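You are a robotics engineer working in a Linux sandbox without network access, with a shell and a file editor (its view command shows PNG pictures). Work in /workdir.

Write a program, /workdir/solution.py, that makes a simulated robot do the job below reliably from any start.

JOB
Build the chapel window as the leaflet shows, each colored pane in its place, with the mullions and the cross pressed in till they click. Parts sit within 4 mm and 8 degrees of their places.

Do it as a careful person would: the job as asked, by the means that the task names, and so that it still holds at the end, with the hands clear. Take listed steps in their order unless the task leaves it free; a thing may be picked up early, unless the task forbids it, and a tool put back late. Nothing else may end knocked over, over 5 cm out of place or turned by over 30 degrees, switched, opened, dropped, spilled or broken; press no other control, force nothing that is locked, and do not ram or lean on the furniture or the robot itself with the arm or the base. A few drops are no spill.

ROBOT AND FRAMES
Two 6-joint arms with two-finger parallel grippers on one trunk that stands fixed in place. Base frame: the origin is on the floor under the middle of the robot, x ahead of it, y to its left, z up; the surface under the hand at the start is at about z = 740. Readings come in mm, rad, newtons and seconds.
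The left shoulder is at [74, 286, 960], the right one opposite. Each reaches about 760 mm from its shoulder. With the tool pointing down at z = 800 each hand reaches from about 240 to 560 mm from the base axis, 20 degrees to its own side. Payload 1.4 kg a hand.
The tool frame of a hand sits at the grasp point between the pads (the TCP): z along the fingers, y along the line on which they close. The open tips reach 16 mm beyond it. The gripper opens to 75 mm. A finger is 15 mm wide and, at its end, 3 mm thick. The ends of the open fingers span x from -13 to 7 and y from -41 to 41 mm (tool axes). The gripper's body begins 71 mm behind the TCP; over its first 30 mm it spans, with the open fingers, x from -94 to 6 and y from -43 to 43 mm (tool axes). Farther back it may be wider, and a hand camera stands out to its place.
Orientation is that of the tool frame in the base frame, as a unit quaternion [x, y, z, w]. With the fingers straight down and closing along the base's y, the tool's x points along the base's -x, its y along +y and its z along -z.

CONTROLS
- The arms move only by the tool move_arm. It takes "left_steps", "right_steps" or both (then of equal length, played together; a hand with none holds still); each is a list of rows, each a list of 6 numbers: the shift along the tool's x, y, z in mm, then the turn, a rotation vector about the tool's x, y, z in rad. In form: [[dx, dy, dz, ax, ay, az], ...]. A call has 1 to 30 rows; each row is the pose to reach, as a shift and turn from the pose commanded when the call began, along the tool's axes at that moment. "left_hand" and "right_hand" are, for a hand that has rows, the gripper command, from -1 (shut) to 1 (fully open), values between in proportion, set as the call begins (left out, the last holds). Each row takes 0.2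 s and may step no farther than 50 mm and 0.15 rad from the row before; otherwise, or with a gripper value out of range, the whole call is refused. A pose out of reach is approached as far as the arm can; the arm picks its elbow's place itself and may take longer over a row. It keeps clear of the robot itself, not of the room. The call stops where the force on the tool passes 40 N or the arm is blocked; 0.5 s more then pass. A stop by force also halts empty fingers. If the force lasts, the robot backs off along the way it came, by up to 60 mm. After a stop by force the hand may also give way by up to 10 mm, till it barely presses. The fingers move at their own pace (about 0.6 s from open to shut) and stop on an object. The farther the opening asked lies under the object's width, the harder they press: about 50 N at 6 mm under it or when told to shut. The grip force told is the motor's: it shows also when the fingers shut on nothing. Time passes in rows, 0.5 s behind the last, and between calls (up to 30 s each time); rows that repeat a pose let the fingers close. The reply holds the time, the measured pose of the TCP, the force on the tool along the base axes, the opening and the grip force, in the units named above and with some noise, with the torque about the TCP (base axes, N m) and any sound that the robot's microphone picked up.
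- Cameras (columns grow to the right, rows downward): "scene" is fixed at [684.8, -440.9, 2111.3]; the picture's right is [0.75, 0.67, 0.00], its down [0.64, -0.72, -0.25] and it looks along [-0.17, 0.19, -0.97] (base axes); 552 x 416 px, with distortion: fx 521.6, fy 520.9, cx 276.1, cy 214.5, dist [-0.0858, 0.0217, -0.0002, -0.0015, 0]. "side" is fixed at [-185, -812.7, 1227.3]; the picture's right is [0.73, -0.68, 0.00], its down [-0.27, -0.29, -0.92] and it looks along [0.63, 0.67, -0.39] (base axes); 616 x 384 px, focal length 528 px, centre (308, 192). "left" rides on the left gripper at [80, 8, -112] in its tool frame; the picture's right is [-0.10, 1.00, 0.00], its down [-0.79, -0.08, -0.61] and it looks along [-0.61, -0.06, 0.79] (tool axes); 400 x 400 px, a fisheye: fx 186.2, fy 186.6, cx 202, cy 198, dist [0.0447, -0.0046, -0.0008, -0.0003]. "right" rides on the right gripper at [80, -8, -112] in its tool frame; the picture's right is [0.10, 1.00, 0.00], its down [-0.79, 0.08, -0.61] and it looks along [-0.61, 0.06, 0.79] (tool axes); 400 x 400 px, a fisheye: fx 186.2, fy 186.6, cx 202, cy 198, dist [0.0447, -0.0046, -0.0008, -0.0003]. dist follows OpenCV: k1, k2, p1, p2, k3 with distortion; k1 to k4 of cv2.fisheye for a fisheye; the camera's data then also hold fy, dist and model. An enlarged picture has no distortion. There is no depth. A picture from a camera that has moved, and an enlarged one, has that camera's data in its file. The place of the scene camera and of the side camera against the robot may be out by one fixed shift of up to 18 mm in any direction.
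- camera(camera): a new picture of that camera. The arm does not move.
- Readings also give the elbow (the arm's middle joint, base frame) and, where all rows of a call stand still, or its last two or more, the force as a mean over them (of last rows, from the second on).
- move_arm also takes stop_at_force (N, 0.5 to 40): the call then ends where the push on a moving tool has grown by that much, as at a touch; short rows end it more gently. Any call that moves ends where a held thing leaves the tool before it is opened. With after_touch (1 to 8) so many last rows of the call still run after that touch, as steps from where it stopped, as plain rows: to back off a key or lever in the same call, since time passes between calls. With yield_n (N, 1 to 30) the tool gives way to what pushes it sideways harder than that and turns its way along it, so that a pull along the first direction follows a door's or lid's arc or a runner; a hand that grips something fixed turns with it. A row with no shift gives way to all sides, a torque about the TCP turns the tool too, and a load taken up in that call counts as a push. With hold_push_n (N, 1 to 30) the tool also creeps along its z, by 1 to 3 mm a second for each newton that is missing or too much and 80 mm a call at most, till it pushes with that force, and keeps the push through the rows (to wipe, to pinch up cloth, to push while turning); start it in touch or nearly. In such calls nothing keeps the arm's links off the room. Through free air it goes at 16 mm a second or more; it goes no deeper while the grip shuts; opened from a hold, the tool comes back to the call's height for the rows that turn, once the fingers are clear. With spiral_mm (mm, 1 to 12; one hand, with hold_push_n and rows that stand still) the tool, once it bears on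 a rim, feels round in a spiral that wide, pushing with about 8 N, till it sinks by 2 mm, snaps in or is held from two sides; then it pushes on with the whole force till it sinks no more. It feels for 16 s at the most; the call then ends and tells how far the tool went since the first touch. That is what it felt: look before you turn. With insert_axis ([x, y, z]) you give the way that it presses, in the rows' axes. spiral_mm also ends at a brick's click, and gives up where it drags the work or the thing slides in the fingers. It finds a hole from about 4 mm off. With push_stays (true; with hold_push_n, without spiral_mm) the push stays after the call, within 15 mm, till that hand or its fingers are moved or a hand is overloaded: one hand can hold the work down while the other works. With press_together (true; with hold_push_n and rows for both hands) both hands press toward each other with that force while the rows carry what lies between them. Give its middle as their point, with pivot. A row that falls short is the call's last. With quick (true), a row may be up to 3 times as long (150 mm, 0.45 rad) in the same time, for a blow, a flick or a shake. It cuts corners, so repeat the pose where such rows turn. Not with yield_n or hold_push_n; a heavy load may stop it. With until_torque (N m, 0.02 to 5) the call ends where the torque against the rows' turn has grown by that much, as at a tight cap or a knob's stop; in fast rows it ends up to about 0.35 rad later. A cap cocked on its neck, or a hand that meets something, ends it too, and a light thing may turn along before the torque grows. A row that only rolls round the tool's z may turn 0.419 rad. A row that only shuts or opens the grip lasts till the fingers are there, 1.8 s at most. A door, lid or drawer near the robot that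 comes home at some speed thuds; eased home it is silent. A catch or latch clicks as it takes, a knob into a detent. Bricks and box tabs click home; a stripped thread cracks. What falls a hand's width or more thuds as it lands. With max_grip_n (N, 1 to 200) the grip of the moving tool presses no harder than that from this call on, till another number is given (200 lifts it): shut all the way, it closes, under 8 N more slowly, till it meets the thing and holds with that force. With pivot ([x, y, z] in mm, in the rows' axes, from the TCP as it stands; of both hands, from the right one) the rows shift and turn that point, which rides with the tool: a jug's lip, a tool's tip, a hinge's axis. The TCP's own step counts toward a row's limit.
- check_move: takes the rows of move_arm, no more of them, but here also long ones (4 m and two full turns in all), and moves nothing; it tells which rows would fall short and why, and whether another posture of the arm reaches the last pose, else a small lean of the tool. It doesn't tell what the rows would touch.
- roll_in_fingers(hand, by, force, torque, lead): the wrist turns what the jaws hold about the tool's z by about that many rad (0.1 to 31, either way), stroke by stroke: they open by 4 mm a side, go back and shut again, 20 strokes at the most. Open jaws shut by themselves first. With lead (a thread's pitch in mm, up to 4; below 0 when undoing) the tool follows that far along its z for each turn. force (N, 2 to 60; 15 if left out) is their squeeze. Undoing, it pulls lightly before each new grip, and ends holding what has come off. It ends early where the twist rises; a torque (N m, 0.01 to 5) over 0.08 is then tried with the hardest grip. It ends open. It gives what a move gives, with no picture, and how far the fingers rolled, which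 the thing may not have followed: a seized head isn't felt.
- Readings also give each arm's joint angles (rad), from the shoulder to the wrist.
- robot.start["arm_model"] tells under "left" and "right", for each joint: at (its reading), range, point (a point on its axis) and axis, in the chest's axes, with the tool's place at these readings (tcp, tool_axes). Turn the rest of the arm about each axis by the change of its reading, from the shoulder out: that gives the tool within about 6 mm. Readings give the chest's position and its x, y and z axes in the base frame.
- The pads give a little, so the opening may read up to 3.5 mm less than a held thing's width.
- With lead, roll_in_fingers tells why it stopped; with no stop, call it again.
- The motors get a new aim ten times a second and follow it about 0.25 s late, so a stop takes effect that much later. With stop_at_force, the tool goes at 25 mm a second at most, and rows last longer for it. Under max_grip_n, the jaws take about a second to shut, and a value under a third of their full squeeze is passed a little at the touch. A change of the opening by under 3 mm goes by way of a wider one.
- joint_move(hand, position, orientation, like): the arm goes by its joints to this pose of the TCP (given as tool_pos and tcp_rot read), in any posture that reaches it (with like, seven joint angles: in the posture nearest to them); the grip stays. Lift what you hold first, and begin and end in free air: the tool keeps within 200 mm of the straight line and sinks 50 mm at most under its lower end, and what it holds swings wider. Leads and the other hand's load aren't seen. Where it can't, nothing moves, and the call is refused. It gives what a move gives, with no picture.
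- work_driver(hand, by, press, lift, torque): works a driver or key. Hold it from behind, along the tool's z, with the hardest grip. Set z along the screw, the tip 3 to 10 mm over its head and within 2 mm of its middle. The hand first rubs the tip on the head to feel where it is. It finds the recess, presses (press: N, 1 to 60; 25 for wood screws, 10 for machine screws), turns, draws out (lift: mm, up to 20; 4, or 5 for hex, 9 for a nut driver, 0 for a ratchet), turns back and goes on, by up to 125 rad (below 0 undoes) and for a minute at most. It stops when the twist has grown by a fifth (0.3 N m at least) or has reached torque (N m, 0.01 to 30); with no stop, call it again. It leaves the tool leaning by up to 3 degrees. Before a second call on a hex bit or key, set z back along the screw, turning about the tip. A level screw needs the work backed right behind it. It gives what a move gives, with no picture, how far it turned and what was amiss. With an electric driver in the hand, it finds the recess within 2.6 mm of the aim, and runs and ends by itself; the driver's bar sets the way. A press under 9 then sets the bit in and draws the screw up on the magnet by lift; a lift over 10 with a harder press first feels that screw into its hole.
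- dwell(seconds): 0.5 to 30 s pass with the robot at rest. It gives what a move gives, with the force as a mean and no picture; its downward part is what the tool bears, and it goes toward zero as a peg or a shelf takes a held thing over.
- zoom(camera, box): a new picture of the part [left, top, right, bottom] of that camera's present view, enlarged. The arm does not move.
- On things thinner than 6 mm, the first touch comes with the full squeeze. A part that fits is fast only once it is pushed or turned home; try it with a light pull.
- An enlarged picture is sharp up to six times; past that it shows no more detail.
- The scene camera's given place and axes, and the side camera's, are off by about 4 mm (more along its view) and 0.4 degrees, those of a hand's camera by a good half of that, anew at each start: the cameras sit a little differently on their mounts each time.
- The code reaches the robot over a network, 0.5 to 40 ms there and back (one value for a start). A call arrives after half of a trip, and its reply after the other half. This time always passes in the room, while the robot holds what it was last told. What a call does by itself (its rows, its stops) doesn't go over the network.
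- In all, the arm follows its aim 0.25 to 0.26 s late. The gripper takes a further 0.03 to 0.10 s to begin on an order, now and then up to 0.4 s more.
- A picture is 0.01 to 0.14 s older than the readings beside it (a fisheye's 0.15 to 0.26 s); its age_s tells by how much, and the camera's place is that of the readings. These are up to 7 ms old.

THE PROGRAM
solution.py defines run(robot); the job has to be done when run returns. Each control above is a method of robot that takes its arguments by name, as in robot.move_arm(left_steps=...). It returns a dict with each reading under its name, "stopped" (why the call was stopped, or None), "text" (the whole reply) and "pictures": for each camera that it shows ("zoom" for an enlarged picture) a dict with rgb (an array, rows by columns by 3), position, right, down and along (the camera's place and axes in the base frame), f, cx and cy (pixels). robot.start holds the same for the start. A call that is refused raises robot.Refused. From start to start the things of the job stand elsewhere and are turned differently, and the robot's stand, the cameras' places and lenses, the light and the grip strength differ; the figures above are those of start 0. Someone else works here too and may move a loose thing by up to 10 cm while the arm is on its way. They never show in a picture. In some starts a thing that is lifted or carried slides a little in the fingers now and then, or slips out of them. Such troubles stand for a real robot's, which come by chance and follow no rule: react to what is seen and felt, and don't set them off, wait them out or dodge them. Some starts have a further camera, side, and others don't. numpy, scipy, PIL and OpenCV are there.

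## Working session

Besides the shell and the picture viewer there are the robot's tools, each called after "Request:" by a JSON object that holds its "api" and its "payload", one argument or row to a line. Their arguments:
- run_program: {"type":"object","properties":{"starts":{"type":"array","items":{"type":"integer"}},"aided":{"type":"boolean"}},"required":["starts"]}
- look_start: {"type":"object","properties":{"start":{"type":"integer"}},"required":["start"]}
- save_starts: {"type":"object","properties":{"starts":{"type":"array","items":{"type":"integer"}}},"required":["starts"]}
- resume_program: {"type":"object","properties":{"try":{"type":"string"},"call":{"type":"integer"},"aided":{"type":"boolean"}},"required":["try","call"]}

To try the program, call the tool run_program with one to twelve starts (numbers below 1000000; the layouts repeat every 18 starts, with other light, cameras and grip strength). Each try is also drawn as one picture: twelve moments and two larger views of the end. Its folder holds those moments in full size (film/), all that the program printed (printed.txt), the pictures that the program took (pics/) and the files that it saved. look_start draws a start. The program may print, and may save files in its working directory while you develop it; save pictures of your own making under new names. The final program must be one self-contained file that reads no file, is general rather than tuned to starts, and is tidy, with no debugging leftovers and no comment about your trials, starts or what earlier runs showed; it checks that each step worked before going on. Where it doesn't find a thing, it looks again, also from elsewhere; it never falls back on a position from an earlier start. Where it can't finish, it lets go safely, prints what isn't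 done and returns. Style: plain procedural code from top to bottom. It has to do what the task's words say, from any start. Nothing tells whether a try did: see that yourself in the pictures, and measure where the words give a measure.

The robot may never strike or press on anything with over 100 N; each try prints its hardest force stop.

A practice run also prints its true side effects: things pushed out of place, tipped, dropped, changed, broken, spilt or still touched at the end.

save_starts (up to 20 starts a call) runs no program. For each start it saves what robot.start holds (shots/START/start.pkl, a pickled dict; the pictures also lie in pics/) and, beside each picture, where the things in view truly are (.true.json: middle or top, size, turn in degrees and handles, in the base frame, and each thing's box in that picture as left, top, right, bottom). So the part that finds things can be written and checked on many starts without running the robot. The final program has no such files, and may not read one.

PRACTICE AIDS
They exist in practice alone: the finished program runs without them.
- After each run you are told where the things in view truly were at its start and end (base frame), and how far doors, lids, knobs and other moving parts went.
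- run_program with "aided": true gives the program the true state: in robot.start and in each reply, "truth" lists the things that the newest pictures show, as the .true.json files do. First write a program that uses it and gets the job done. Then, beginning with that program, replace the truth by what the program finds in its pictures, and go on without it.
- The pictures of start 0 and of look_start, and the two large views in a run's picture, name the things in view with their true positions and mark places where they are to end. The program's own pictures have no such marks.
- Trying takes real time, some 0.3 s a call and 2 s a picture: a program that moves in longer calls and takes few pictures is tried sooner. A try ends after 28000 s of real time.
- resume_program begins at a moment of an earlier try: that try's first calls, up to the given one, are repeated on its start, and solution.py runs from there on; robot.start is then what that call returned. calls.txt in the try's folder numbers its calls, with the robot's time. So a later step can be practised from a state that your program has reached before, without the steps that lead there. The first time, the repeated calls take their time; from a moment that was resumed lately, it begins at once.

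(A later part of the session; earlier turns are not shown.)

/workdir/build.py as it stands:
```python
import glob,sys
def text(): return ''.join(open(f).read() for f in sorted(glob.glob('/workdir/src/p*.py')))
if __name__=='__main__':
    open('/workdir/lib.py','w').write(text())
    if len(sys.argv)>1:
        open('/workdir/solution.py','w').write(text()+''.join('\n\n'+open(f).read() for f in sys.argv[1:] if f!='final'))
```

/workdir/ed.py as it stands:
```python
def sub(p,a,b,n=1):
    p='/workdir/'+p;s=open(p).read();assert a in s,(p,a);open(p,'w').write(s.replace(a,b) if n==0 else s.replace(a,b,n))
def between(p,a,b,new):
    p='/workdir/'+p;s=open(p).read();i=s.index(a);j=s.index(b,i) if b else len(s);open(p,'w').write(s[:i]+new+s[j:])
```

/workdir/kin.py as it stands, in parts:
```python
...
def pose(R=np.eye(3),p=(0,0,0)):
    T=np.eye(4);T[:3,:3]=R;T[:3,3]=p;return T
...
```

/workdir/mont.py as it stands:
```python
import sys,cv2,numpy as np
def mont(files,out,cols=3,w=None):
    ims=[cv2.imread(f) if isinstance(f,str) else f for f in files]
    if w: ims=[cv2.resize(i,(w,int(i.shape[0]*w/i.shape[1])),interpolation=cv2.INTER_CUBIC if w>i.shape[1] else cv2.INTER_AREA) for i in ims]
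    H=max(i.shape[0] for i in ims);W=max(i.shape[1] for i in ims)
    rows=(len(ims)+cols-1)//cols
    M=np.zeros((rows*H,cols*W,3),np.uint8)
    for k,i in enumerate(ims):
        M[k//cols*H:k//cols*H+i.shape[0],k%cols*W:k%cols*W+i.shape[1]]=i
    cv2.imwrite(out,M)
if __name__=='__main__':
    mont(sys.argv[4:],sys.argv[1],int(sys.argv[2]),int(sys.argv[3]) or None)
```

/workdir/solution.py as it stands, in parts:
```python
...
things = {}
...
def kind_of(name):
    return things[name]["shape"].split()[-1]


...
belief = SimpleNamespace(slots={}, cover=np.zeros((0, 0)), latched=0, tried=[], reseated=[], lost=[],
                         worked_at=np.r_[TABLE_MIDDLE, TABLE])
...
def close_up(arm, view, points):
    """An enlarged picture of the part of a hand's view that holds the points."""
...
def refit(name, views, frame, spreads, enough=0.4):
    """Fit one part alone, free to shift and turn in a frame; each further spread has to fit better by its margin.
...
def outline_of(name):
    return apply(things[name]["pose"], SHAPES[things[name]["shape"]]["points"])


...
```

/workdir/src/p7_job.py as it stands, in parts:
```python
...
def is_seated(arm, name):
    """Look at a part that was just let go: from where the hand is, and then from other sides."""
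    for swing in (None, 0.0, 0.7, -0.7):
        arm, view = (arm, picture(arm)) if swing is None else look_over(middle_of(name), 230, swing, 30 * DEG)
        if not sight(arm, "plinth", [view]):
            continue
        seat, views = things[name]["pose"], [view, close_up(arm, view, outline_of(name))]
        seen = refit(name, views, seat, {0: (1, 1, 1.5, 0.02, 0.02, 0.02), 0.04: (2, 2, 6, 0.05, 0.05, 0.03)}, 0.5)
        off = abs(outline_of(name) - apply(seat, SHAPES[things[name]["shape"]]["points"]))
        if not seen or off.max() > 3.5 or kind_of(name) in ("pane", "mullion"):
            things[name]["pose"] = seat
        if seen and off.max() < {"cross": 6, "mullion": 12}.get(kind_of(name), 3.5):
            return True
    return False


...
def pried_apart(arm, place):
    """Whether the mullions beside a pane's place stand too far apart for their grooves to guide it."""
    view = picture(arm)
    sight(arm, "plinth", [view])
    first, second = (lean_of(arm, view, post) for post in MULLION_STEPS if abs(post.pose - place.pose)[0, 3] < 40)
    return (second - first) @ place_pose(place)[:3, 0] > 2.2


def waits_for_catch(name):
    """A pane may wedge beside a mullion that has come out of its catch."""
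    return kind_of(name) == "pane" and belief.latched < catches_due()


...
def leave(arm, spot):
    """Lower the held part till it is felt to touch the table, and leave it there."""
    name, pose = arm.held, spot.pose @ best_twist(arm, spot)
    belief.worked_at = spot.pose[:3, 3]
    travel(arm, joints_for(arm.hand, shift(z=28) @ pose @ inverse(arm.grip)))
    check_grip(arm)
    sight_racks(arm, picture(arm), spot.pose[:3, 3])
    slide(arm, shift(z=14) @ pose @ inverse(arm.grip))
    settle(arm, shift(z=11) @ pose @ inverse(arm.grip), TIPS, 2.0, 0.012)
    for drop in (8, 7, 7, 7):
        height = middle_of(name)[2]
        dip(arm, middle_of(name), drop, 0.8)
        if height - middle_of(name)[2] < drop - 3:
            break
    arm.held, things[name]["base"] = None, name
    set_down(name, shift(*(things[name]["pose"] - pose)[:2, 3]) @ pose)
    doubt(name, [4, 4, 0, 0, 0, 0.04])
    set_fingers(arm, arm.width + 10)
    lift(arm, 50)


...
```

```bash
cd /workdir; cat src/p6_look.py
```

```text
# ---------------------------------------------------------------- keeping track of things and arms

def doubt(key, spread):
    """Grow the uncertainty of an arm's joint offsets or of a thing's pose."""
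    if key not in belief.slots:
        belief.slots[key] = len(belief.cover) + np.arange(6)
        belief.cover = np.pad(belief.cover, (0, 6))
    rows = belief.slots[key]
    belief.cover[rows, rows] += np.square(spread)


def group(base):
    """A thing and all that stands on it."""
    return [name for name, thing in things.items() if thing["base"] == base]


def picture(arm):
    view = make_view(arm.hand, arm.robot.camera(camera=arm.hand)["pictures"][arm.hand])
    view["pose"] = arm.tool @ arm.mount
    return view


def close_up(arm, view, points):
    """An enlarged picture of the part of a hand's view that holds the points."""
    pixels = project(view, points)
    half = np.clip(np.ptp(pixels, axis=0).max() / 2 + 8, 34, 120)
    middle = np.clip((pixels.min(0) + pixels.max(0)) / 2, half + 20, 380 - half)
    box = np.r_[middle - half, middle + half].tolist()
    zoom = make_view(arm.hand, arm.robot.zoom(camera=arm.hand, box=box)["pictures"]["zoom"])
    zoom["pose"] = view["pose"]
    return zoom


def sight(arm, base, views, turns=(0.0,), enough=0.5):
    """Fit a group to a hand's pictures, and share the correction between the things and the arms."""
    names, before, centre = group(base), things[base]["pose"], things[base]["pose"][:3, 3]
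    doubt(arm.hand, [0.001] * 6)
    slopes = np.zeros((6, len(belief.cover)))
    slopes[:, belief.slots[base]] = np.eye(6)
    slopes[:, belief.slots[arm.hand]] = -jacobian(arm.hand, arm.joints, centre)
    expected = slopes @ belief.cover @ slopes.T + np.diag([0.5] * 3 + [0.001] * 3) ** 2
    fits = []
    for angle in turns:
        flip = before @ turn(Z, angle) @ inverse(before)
        move_things(names, flip)
        fits.append((*fit(names, views, centre, np.linalg.cholesky(expected)), flip))
        move_things(names, inverse(flip))
    move, found, left, flip = max(fits, key=lambda result: result[1])
    if found < enough:
        return False
    move_things(names, flip)
    seen_from = inverse(move @ things[base]["pose"]) @ arm.tool
    gain = belief.cover @ slopes.T @ inverse(expected)
    change = gain @ step_between(shift(*centre), move @ shift(*centre))
    belief.cover += gain @ (left @ left.T - expected) @ gain.T
    for key, rows in belief.slots.items():
        if key in arms:
            arms[key].offset = arms[key].offset + change[rows]
        elif group(key):
            move_things(group(key), correction(change[rows], things[key]["pose"][:3, 3]))
    exact = joints_for(arm.hand, things[base]["pose"] @ seen_from) - arm.read
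    arm.offset = exact if abs(exact - arm.offset).max() < 0.03 else arm.offset
    follow_arm(arm)
    for view in views:
        view["pose"] = arm.tool @ arm.mount
    return True


def refit(name, views, frame, spreads, enough=0.4):
    """Fit one part alone, free to shift and turn in a frame; each further spread has to fit better by its margin.

    A close-up, which comes last among the views, leads the search within a narrow spread.
    """
    axes, best, most = np.kron(np.eye(2), frame[:3, :3]), None, 0.0
    for margin, spread in spreads.items():
        if most + margin < 1:
            move, found, _ = fit([name], views[::-1] if max(spread) < 3 else views, frame[:3, 3], axes * spread)
            if found > max(enough, most + margin):
                best = move
            most = max(most, found)
    if best is not None:
        move_things([name], best)
    return best is not None


def find_mount(arm, view):
    """Correct the camera's place on the hand by where it sees the fingers."""
    names = [arm.hand + " finger+", arm.hand + " finger-"]
    move, found, _ = fit(names, [view], arm.tool[:3, 3], np.eye(6)[:, :3] * 2.5)
    if found > 0.5:
        arm.mount = inverse(move @ arm.tool) @ arm.tool @ arm.mount


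# ---------------------------------------------------------------- finding the things

def rider(shape_name, pose):
    return {"shape": shape_name, "pose": pose}


KIT = {
    "plinth": {},
    "pane rack": {f"pane {k}": rider("tinted pane", shift(*at, RACK_FLOOR)) for k, at in enumerate(PANE_SLOTS, 1)},
    "mullion rack": {f"mullion {k}": rider("mullion", shift(*at, RACK_FLOOR)) for k, at in enumerate(RACK_SOCKETS, 1)},
    "gable": {},
    "holder": {"cross": rider("cross", shift(z=HOLDER_FLOOR))},
    "light 1": {},
    "light 2": {},
}
RACKS = ("plinth", "pane rack", "mullion rack", "holder")
NOWHERE = shift(z=-500)
LOOK_ALIKE_TURNS = {"plinth": (0, np.pi), "holder": (0, np.pi / 2)}


def places_for(base, view, count):
    """Where a picture may show a thing with what stands on it, leaving out places that are taken."""
    back = inverse(things[base]["pose"])
    members = [rider(things[name]["shape"], back @ things[name]["pose"]) for name in group(base)]
    yaws = [0.0] if kind_of(base) == "light" else np.arange(0, 180, 15 if base == "holder" else 5) * DEG
    places = [pose for _, pose in likely_places(view, members, yaws, count + 4)]
    return [pose for pose in places if gaps(apply(pose, [(0, 0, 12)]), 0, [base, *SIDE])[0] > 5][:count]


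def set_down(base, pose):
    """Believe a group to stand at a pose, and forget what was known of its place."""
    move_things(group(base), pose @ inverse(things[base]["pose"]))
    doubt(base, [0] * 6)
    belief.cover[belief.slots[base]] = belief.cover[:, belief.slots[base]] = 0


def scene_view():
    """A picture from above, with the camera's place set right by the things that are known."""
    view = make_view("scene", arms["left"].robot.camera(camera="scene")["pictures"]["scene"])
    names = [name for base in RACKS if base not in belief.lost for name in group(base)]
    if names:
        move, found, _ = fit(names, [view], np.array([*TABLE_MIDDLE, TABLE]), np.diag([10, 10, 8, 0.005, 0.005, 0.01]))
        view["pose"] = inverse(move) @ view["pose"] if found > 0.4 else view["pose"]
    return view


def look_over(point, distance=290, swing=0.0, slant=15 * DEG):
    """Take a picture of a point with the hand that gets there best."""
    views = [(*viewpoint(arm, point, distance, swing, slant), arm) for arm in arms.values() if not arm.held]
    joints, cost, arm = min(views, key=lambda view: view[1] + abs(point[1] - 300 * SIDE[view[2].hand]) / 300)
    if not np.isfinite(cost):
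        raise Trouble("no hand gets a view of the place")
    travel(arm, joints)
    return arm, picture(arm)


def confirm(base):
    """Check from near by that a thing is about where it is believed to be."""
    doubt(base, [10, 10, 0, 0, 0, 0 if kind_of(base) == "light" else 0.06 + 0.15 * (base == "holder")])
    for swing in (0.0, 0.7):
        arm, view = look_over(things[base]["pose"][:3, 3] + [0, 0, 30], swing=swing)
        if sight(arm, base, [view], LOOK_ALIKE_TURNS.get(base, (0,))):
            return True
    return False


def search_views(near):
    """Pictures of the table: from above with the arms parked, and then from the hands."""
    for arm in arms.values():
        travel(arm, PARKED)
    yield scene_view()
    points = [np.array([x, y, TABLE]) for x in (330, 560) for y in (-330, -110, 110, 330)]
    for point in sorted(points, key=lambda point: length(point - near)):
        yield look_over(point, 330)[1]


def search_rack(base):
    """Look for a thing that stands upright, but not where it was believed to."""
    tried, believed = [], things[base]["pose"]
    for view in search_views(believed[:3, 3]):
        for pose in places_for(base, view, 2):
            if sum(length(pose[:3, 3] - other) < 25 for other in tried) < 2:
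                tried.append(pose[:3, 3])
                set_down(base, pose)
                if confirm(base):
                    return
                set_down(base, believed)
    raise Trouble(f"the {base} was not found", base)


def middle_of(name):
    points = SHAPES[things[name]["shape"]]["points"]
    return apply(things[name]["pose"], [(points.min(0) + points.max(0)) / 2])[0]


def outline_of(name):
    return apply(things[name]["pose"], SHAPES[things[name]["shape"]]["points"])


def best_pose(name, poses, views, spread):
    """Fit a part from several poses and keep the best; gives the share of its outline that was found."""
    fits = []
    for pose in poses:
        things[name]["pose"] = pose
        move, found, _ = fit([name], views, middle_of(name), np.diag(spread))
        move_things([name], move)
        fits.append((found * (gaps(middle_of(name)[None] + [0, 0, 5], 0, [name, *SIDE])[0] > 0), move @ pose))
    found, things[name]["pose"] = max(fits, key=lambda result: result[0])
    return found


def bed_down(name):
    """Square up a part that lies about as it would at rest, and put it on what is just under it."""
    pose, middle = things[name]["pose"], middle_of(name)
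    ups = (RESTS[kind_of(name)][:, None] @ SYMMETRIES[kind_of(name)])[..., 2, :3].reshape(-1, 3) @ pose[:3, :3].T
    tilt = np.cross(ups[ups[:, 2].argmax()], [0, 0, 1])
    level = length(tilt) < 0.08
    move_things([name], correction(np.r_[0, 0, 0, tilt * level], middle))
    gap = gaps(outline_of(name), 0, [name, *SIDE]).min()
    set_down(name, shift(z=-gap * (abs(gap) < 10)) @ things[name]["pose"])
    doubt(name, [3, 3, 0, 0, 0, 0.03] if level else [3, 3, 1, 0.03, 0.03, 0.03])


def sight_racks(arm, view, point):
    """Set a hand's place right by the racks round a point."""
    for base in RACKS:
        if length((things[base]["pose"][:3, 3] - point)[:2]) < 250 and base not in belief.lost:
            sight(arm, base, [view])


def look_near(point, swing, slant):
    arm, view = look_over(point, 240, swing, slant)
    sight_racks(arm, view, point)
    return arm, view


def pin_down(name, arm, view, swing):
    """Tell from close-ups of its ends which way up a part lies, and check its pose from another side."""
    if kind_of(name) != "light":
        heights = SHAPES[things[name]["shape"]]["points"][:, 2]
        ends = [close_up(arm, view, outline_of(name)[heights == z]) for z in (heights.min(), heights.max())]
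        half = shift(z=heights.max() / 2)
        turns = turn(X, np.array([0, 0, 180, 180]) * DEG) @ turn(Z, np.array([0, 90, 0, 90]) * DEG)
        poses = things[name]["pose"] @ half @ turns @ inverse(half)
        if best_pose(name, poses, ends, [1, 1, 3, 0.02, 0.02, 0.02]) < 0.55:
            return False
    bed_down(name)
    arm, view = look_over(middle_of(name), 240, swing + 0.7, 35 * DEG)
    return sight(arm, name, [view, close_up(arm, view, outline_of(name))], enough=0.55)


def still_there(name):
    """Look for a part about where it is believed to be: it may have shifted, or stick askew."""
    believed, middle = things[name]["pose"], middle_of(name)
    arm, view = look_near(middle, 0.0, 30 * DEG)
    for wobble, enough in ((0.01, 0.88), (0.2, 0.65)):
        moves = chance.normal(size=(16, 6)) * [6, 6, 6, wobble, wobble, 0.2]
        poses = [correction(move, middle) @ believed for move in moves]
        if best_pose(name, poses, [view], [5, 5, 5, 0.4 * wobble, 0.4 * wobble, 0.08]) > enough:
            return pin_down(name, arm, view, 0.0)
    return False


def locate(name, point, swing):
    """Look near a point for a part that may lie in any way."""
    arm, view = look_near(point, swing, (15 + 20 * abs(swing)) * DEG)
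    for pixels in stray_patches(view, SHAPES[things[name]["shape"]]["solids"][0]["paint"], point)[:2]:
        middle = pixels.mean(0)
        zoom = close_up(arm, view, at_height(view, middle + 1.5 * (pixels - middle), 0))
        for wobble, enough in ((0.0, 0.6), (0.3, 0.65)):
            things[name]["pose"] = NOWHERE
            poses = likely_poses(zoom, name, project(zoom, at_height(view, [middle], 0))[0], wobble)
            if best_pose(name, poses, [zoom], [2, 2, 6, 0.01 + wobble / 3, 0.01 + wobble / 3, 0.06]) > enough:
                return pin_down(name, arm, view, swing)
    return False


def search_part(name):
    """Look for a part that has fallen or was moved: where it last was, and then wherever its paint shows."""
    things[name]["base"], last, tried = name, belief.worked_at, []
    if things[name]["pose"][2, 3] > 0:
        last = belief.worked_at = np.r_[middle_of(name)[:2], TABLE + 15]
        if still_there(name):
            return
    things[name]["pose"] = NOWHERE
    for view in search_views(last):
        patches = stray_patches(view, SHAPES[things[name]["shape"]]["solids"][0]["paint"], last)
        for point in [at_height(view, [pixels.mean(0)], 15)[0] for pixels in patches[:2]] + [last] * (not tried):
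            visits = sum(length(point - other) < 40 for other in tried)
            tried.append(point)
            if visits < 3 and locate(name, point, (0.0, -0.7, 0.5)[visits]):
                return
            things[name]["pose"] = NOWHERE
    raise Trouble(f"{name} was not found", name)


def find_stands(view):
    """The leaflet's stand, and one that turns its back on the robot, rise behind the kit."""
    for name, facing in (("leaflet stand", -90), ("other stand", 90)):
        taken = [thing["pose"][:3, 3] for thing in things.values() if thing["shape"] == "stand"]
        yaws, fits = (facing + np.arange(-24, 25, 4)) * DEG, []
        for _, pose in likely_places(view, [rider("stand", np.eye(4))], yaws, 4, (755, 50), (195, 650), 8.0):
            if all(length(pose[:3, 3] - other) > 300 for other in taken):
                things[name] = {"shape": "stand", "pose": pose, "base": name}
                move, found, _ = fit([name], [view], pose[:3, 3], np.eye(6)[:, [0, 1, 5]] * [25, 25, 0.06])
                fits.append((found, move @ pose))
        if fits:
            things[name]["pose"] = max(fits, key=lambda result: result[0])[1]


def name_panes():
    """Tell by its paint which pane stands in each slot of the rack."""
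    paints, names = [paint for row in PANE_ROWS for paint in row], list(KIT["pane rack"])
    probes = [(x, 0, z) for x in range(-22, 23, 4) for z in (28, 33, 38)]
    match = np.zeros((len(paints), len(names)))
    for count, swing in enumerate((0.0, 0.7, -0.7)):
        arm, view = look_over(things["pane rack"]["pose"][:3, 3] + [0, 0, 30], swing=swing)
        if not sight(arm, "pane rack", [view]):
            raise Trouble("the pane rack is not where it was", "pane rack")
        pixels = np.array([project(view, apply(things[name]["pose"], probes)) for name in names])
        match += np.array([sample(paint_map(view, paint), pixels).mean(1) for paint in paints])
        chosen = linear_sum_assignment(-match)
        if np.sort(match[chosen])[1] > 0.35 * (count + 1):
            break
    for k, slot in zip(*chosen):
        things[names[slot]]["shape"] = paints[k] + " pane"


def wake(robot):
    """Set up the models of the arms, and of their cameras."""
    for hand in SIDE:
        arms[hand] = make_arm(robot, hand)
        doubt(hand, [0.02, 0.02, 0.02, 0.04, 0.04, 0.04])
    things["shelf"] = {"shape": "shelf", "pose": np.eye(4), "base": "shelf"}
    note(robot.start)
    for arm in arms.values():
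        view = make_view(arm.hand, robot.start["pictures"][arm.hand])
        learn_cast(view)
        find_mount(arm, view)


def survey():
    """Find the kit: roughly from above, with the arms parked, and then from near by."""
    for arm in arms.values():
        travel(arm, PARKED)
    view = scene_view()
    learn_cast(view)
    find_stands(view)
    for base, riders in KIT.items():
        things[base] = {"shape": base.rstrip(" 12"), "pose": np.eye(4), "base": base}
        things.update({name: dict(part, base=base) for name, part in riders.items()})
        set_down(base, NOWHERE)
        for pose in places_for(base, view, 1):
            set_down(base, pose)
    for base in KIT:
        if things[base]["pose"][2, 3] < 0 or not confirm(base):
            set_down(base, NOWHERE)
            belief.lost.append(base)
```

```bash
cd /workdir; diff -r src_final1 src; cat t73.py
```

```text
diff -r src_final1/p5_plan.py src/p5_plan.py
121a122,123
> # At this tilt of the hand, its camera sees the top of a held part as a thin strip that blurs the outline.
> GRAZING = 44 * DEG
133c135
<     return poses, cost + extra + abs(tilt - 22 * DEG) + 3 * ramp(tilt, 0, -40 * DEG)
---
>     return poses, cost + extra + abs(tilt - 22 * DEG) + 3 * ramp(tilt, 0, -40 * DEG) + 0.6 * np.isclose(tilt, GRAZING)
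190c192
<                            catch=catch, part=None)
---
>                            catch=catch, part=None, tries=0)
diff -r src_final1/p7_job.py src/p7_job.py
100c100
<     place.part = name
---
>     place.part, place.tries = name, 0
123a124,145
> def lean_of(arm, view, place):
>     """How far from true the top of a placed mullion stands."""
>     seat = things[place.part]["pose"] = place_pose(place)
>     top = top_of(place.part)
>     refit(place.part, [view, close_up(arm, view, [top - [0, 0, 25]])], seat @ shift(z=8),
>           {0: (0.3, 0.3, 1, 0.006, 0.006, 0.01), 0.04: (0.3, 0.3, 1, 0.04, 0.04, 0.02)})
>     return top_of(place.part) - top
> 
> 
> def pried_apart(arm, place):
>     """Whether the mullions beside a pane's place stand too far apart for their grooves to guide it."""
>     view = picture(arm)
>     sight(arm, "plinth", [view])
>     first, second = (lean_of(arm, view, post) for post in MULLION_STEPS if abs(post.pose - place.pose)[0, 3] < 40)
>     return (second - first) @ place_pose(place)[:3, 0] > 2.2
> 
> 
> def waits_for_catch(name):
>     """A pane may wedge beside a mullion that has come out of its catch."""
>     return kind_of(name) == "pane" and belief.latched < catches_due()
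> 
> 
216c238,239
<     for aside in ASIDES["part" if name != "cross" else "cross, edge on" if edge_on else "cross"]:
---
>     asides = ASIDES["part" if name != "cross" else "cross, edge on" if edge_on else "cross"]
>     for aside in np.roll(asides, -place.tries):
218c241,244
<         if enter():
---
>         place.tries, entered = place.tries + 1, enter()
>         if waits_for_catch(name) and (not entered or pried_apart(arm, place)):
>             raise Trouble(f"{name} has pushed a mullion aside")
>         if entered:
307c333
<     places, offs = [place for place in MULLION_STEPS if place.part], []
---
>     places = [place for place in MULLION_STEPS if place.part]
311,318c337,338
<     for place in places:
<         seat = things[place.part]["pose"] = place_pose(place)
<         top = top_of(place.part)
<         refit(place.part, [view, close_up(arm, view, [top - [0, 0, 25]])], seat @ shift(z=8),
<               {0: (0.3, 0.3, 1, 0.006, 0.006, 0.01), 0.04: (0.3, 0.3, 1, 0.04, 0.04, 0.02)})
<         offs.append(top_of(place.part) - top)
<     scores = [min(length(off), 3) - length((top_of(place.part) - belief.worked_at)[:2]) / 100
<               - 2 * belief.reseated.count(place.part) for place, off in zip(places, offs)]
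---
>     scores = [min(length(lean_of(arm, view, place)), 3) - length((top_of(place.part) - belief.worked_at)[:2]) / 100
>               - 2 * belief.reseated.count(place.part) for place in places]
395c415
<     elif carrier and things[carrier.held]["shape"] == place.shape and keep_grasp:
---
>     elif carrier and keep_grasp and things[carrier.held]["shape"] == place.shape and not waits_for_catch(carrier.held):
import sys,glob,cv2,numpy as np
from mont import mont
run=sys.argv[1];ims=[]
for d in sorted(glob.glob(f'runs/{run}_start*')):
    zs=sorted(glob.glob(d+'/pics/*_zoom.png'),key=lambda f:int(f.split('/')[-1].split('_')[0]))
    im=cv2.resize(cv2.imread(zs[-1]),(300,300))
    cv2.putText(im,d[-3:],(4,22),0,0.8,(0,0,255),2);ims.append(im)
mont(ims,'v/a.png',4)
ims=[]
for d in sorted(glob.glob(f'runs/{run}_start*')):
    f=sorted(glob.glob(d+'/film/11_*.png'))[0];im=cv2.imread(f)
    h,w=im.shape[:2]
    im=im[int(h*.2):int(h*.85),int(w*.15):int(w*.8)]
    im=cv2.resize(im,(500,380),interpolation=cv2.INTER_CUBIC)
    cv2.putText(im,d[-3:],(4,22),0,0.8,(0,0,255),2);ims.append(im)
mont(ims,'v/b.png',4)
```

```bash
cd /workdir; cat > /tmp/e.py <<'EOF'
import sys; sys.path.insert(0,'/workdir')
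from ed import sub
sub('src/p7_job.py','''        if waits_for_catch(name) and (not entered or pried_apart(arm, place)):
''','''        if waits_for_catch(name) and pried_apart(arm, place):
''')
sub('src/p7_job.py','''    belief.worked_at = spot.pose[:3, 3]
''','')
sub('src/p7_job.py','''        seat, views = things[name]["pose"], [view, close_up(arm, view, outline_of(name))]
        seen = refit(name, views, seat, {0: (1, 1, 1.5, 0.02, 0.02, 0.02), 0.04: (2, 2, 6, 0.05, 0.05, 0.03)}, 0.5)
''','''        seat, views = things[name]["pose"], [view, close_up(arm, view, outline_of(name))]
        enough = 0.75 if kind_of(name) == "pane" and swing is not None else 0.5
        seen = refit(name, views, seat, {0: (1, 1, 1.5, 0.02, 0.02, 0.02), 0.04: (2, 2, 6, 0.05, 0.05, 0.03)}, enough)
''')
EOF
python3 /tmp/e.py; python3 build.py final; python3 unused.py; awk 'length>120' src/*.py; cd /tmp && python3 -c "import sys;sys.path.insert(0,'/workdir');import solution;print('ok')"; cd /workdir; grep -n "print(" solution.py; wc solution.py; md5sum solution.py
```

```text
unused run
grasps_for unused local _width
ok
588:def footprint(members, cell):
612:    layers, half = footprint(members, cell)
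1918:            print("The", arm.hand, "hand could not get clear:", error)
1921:        print("Not in place:", ", ".join(left))
1923:        print("Not all catches have clicked home.")
1944:        print("Given up:", trouble)
 1945 11726 93837 solution.py
f95c696bf1aaa257b41dd99188c8ceaa  solution.py
```

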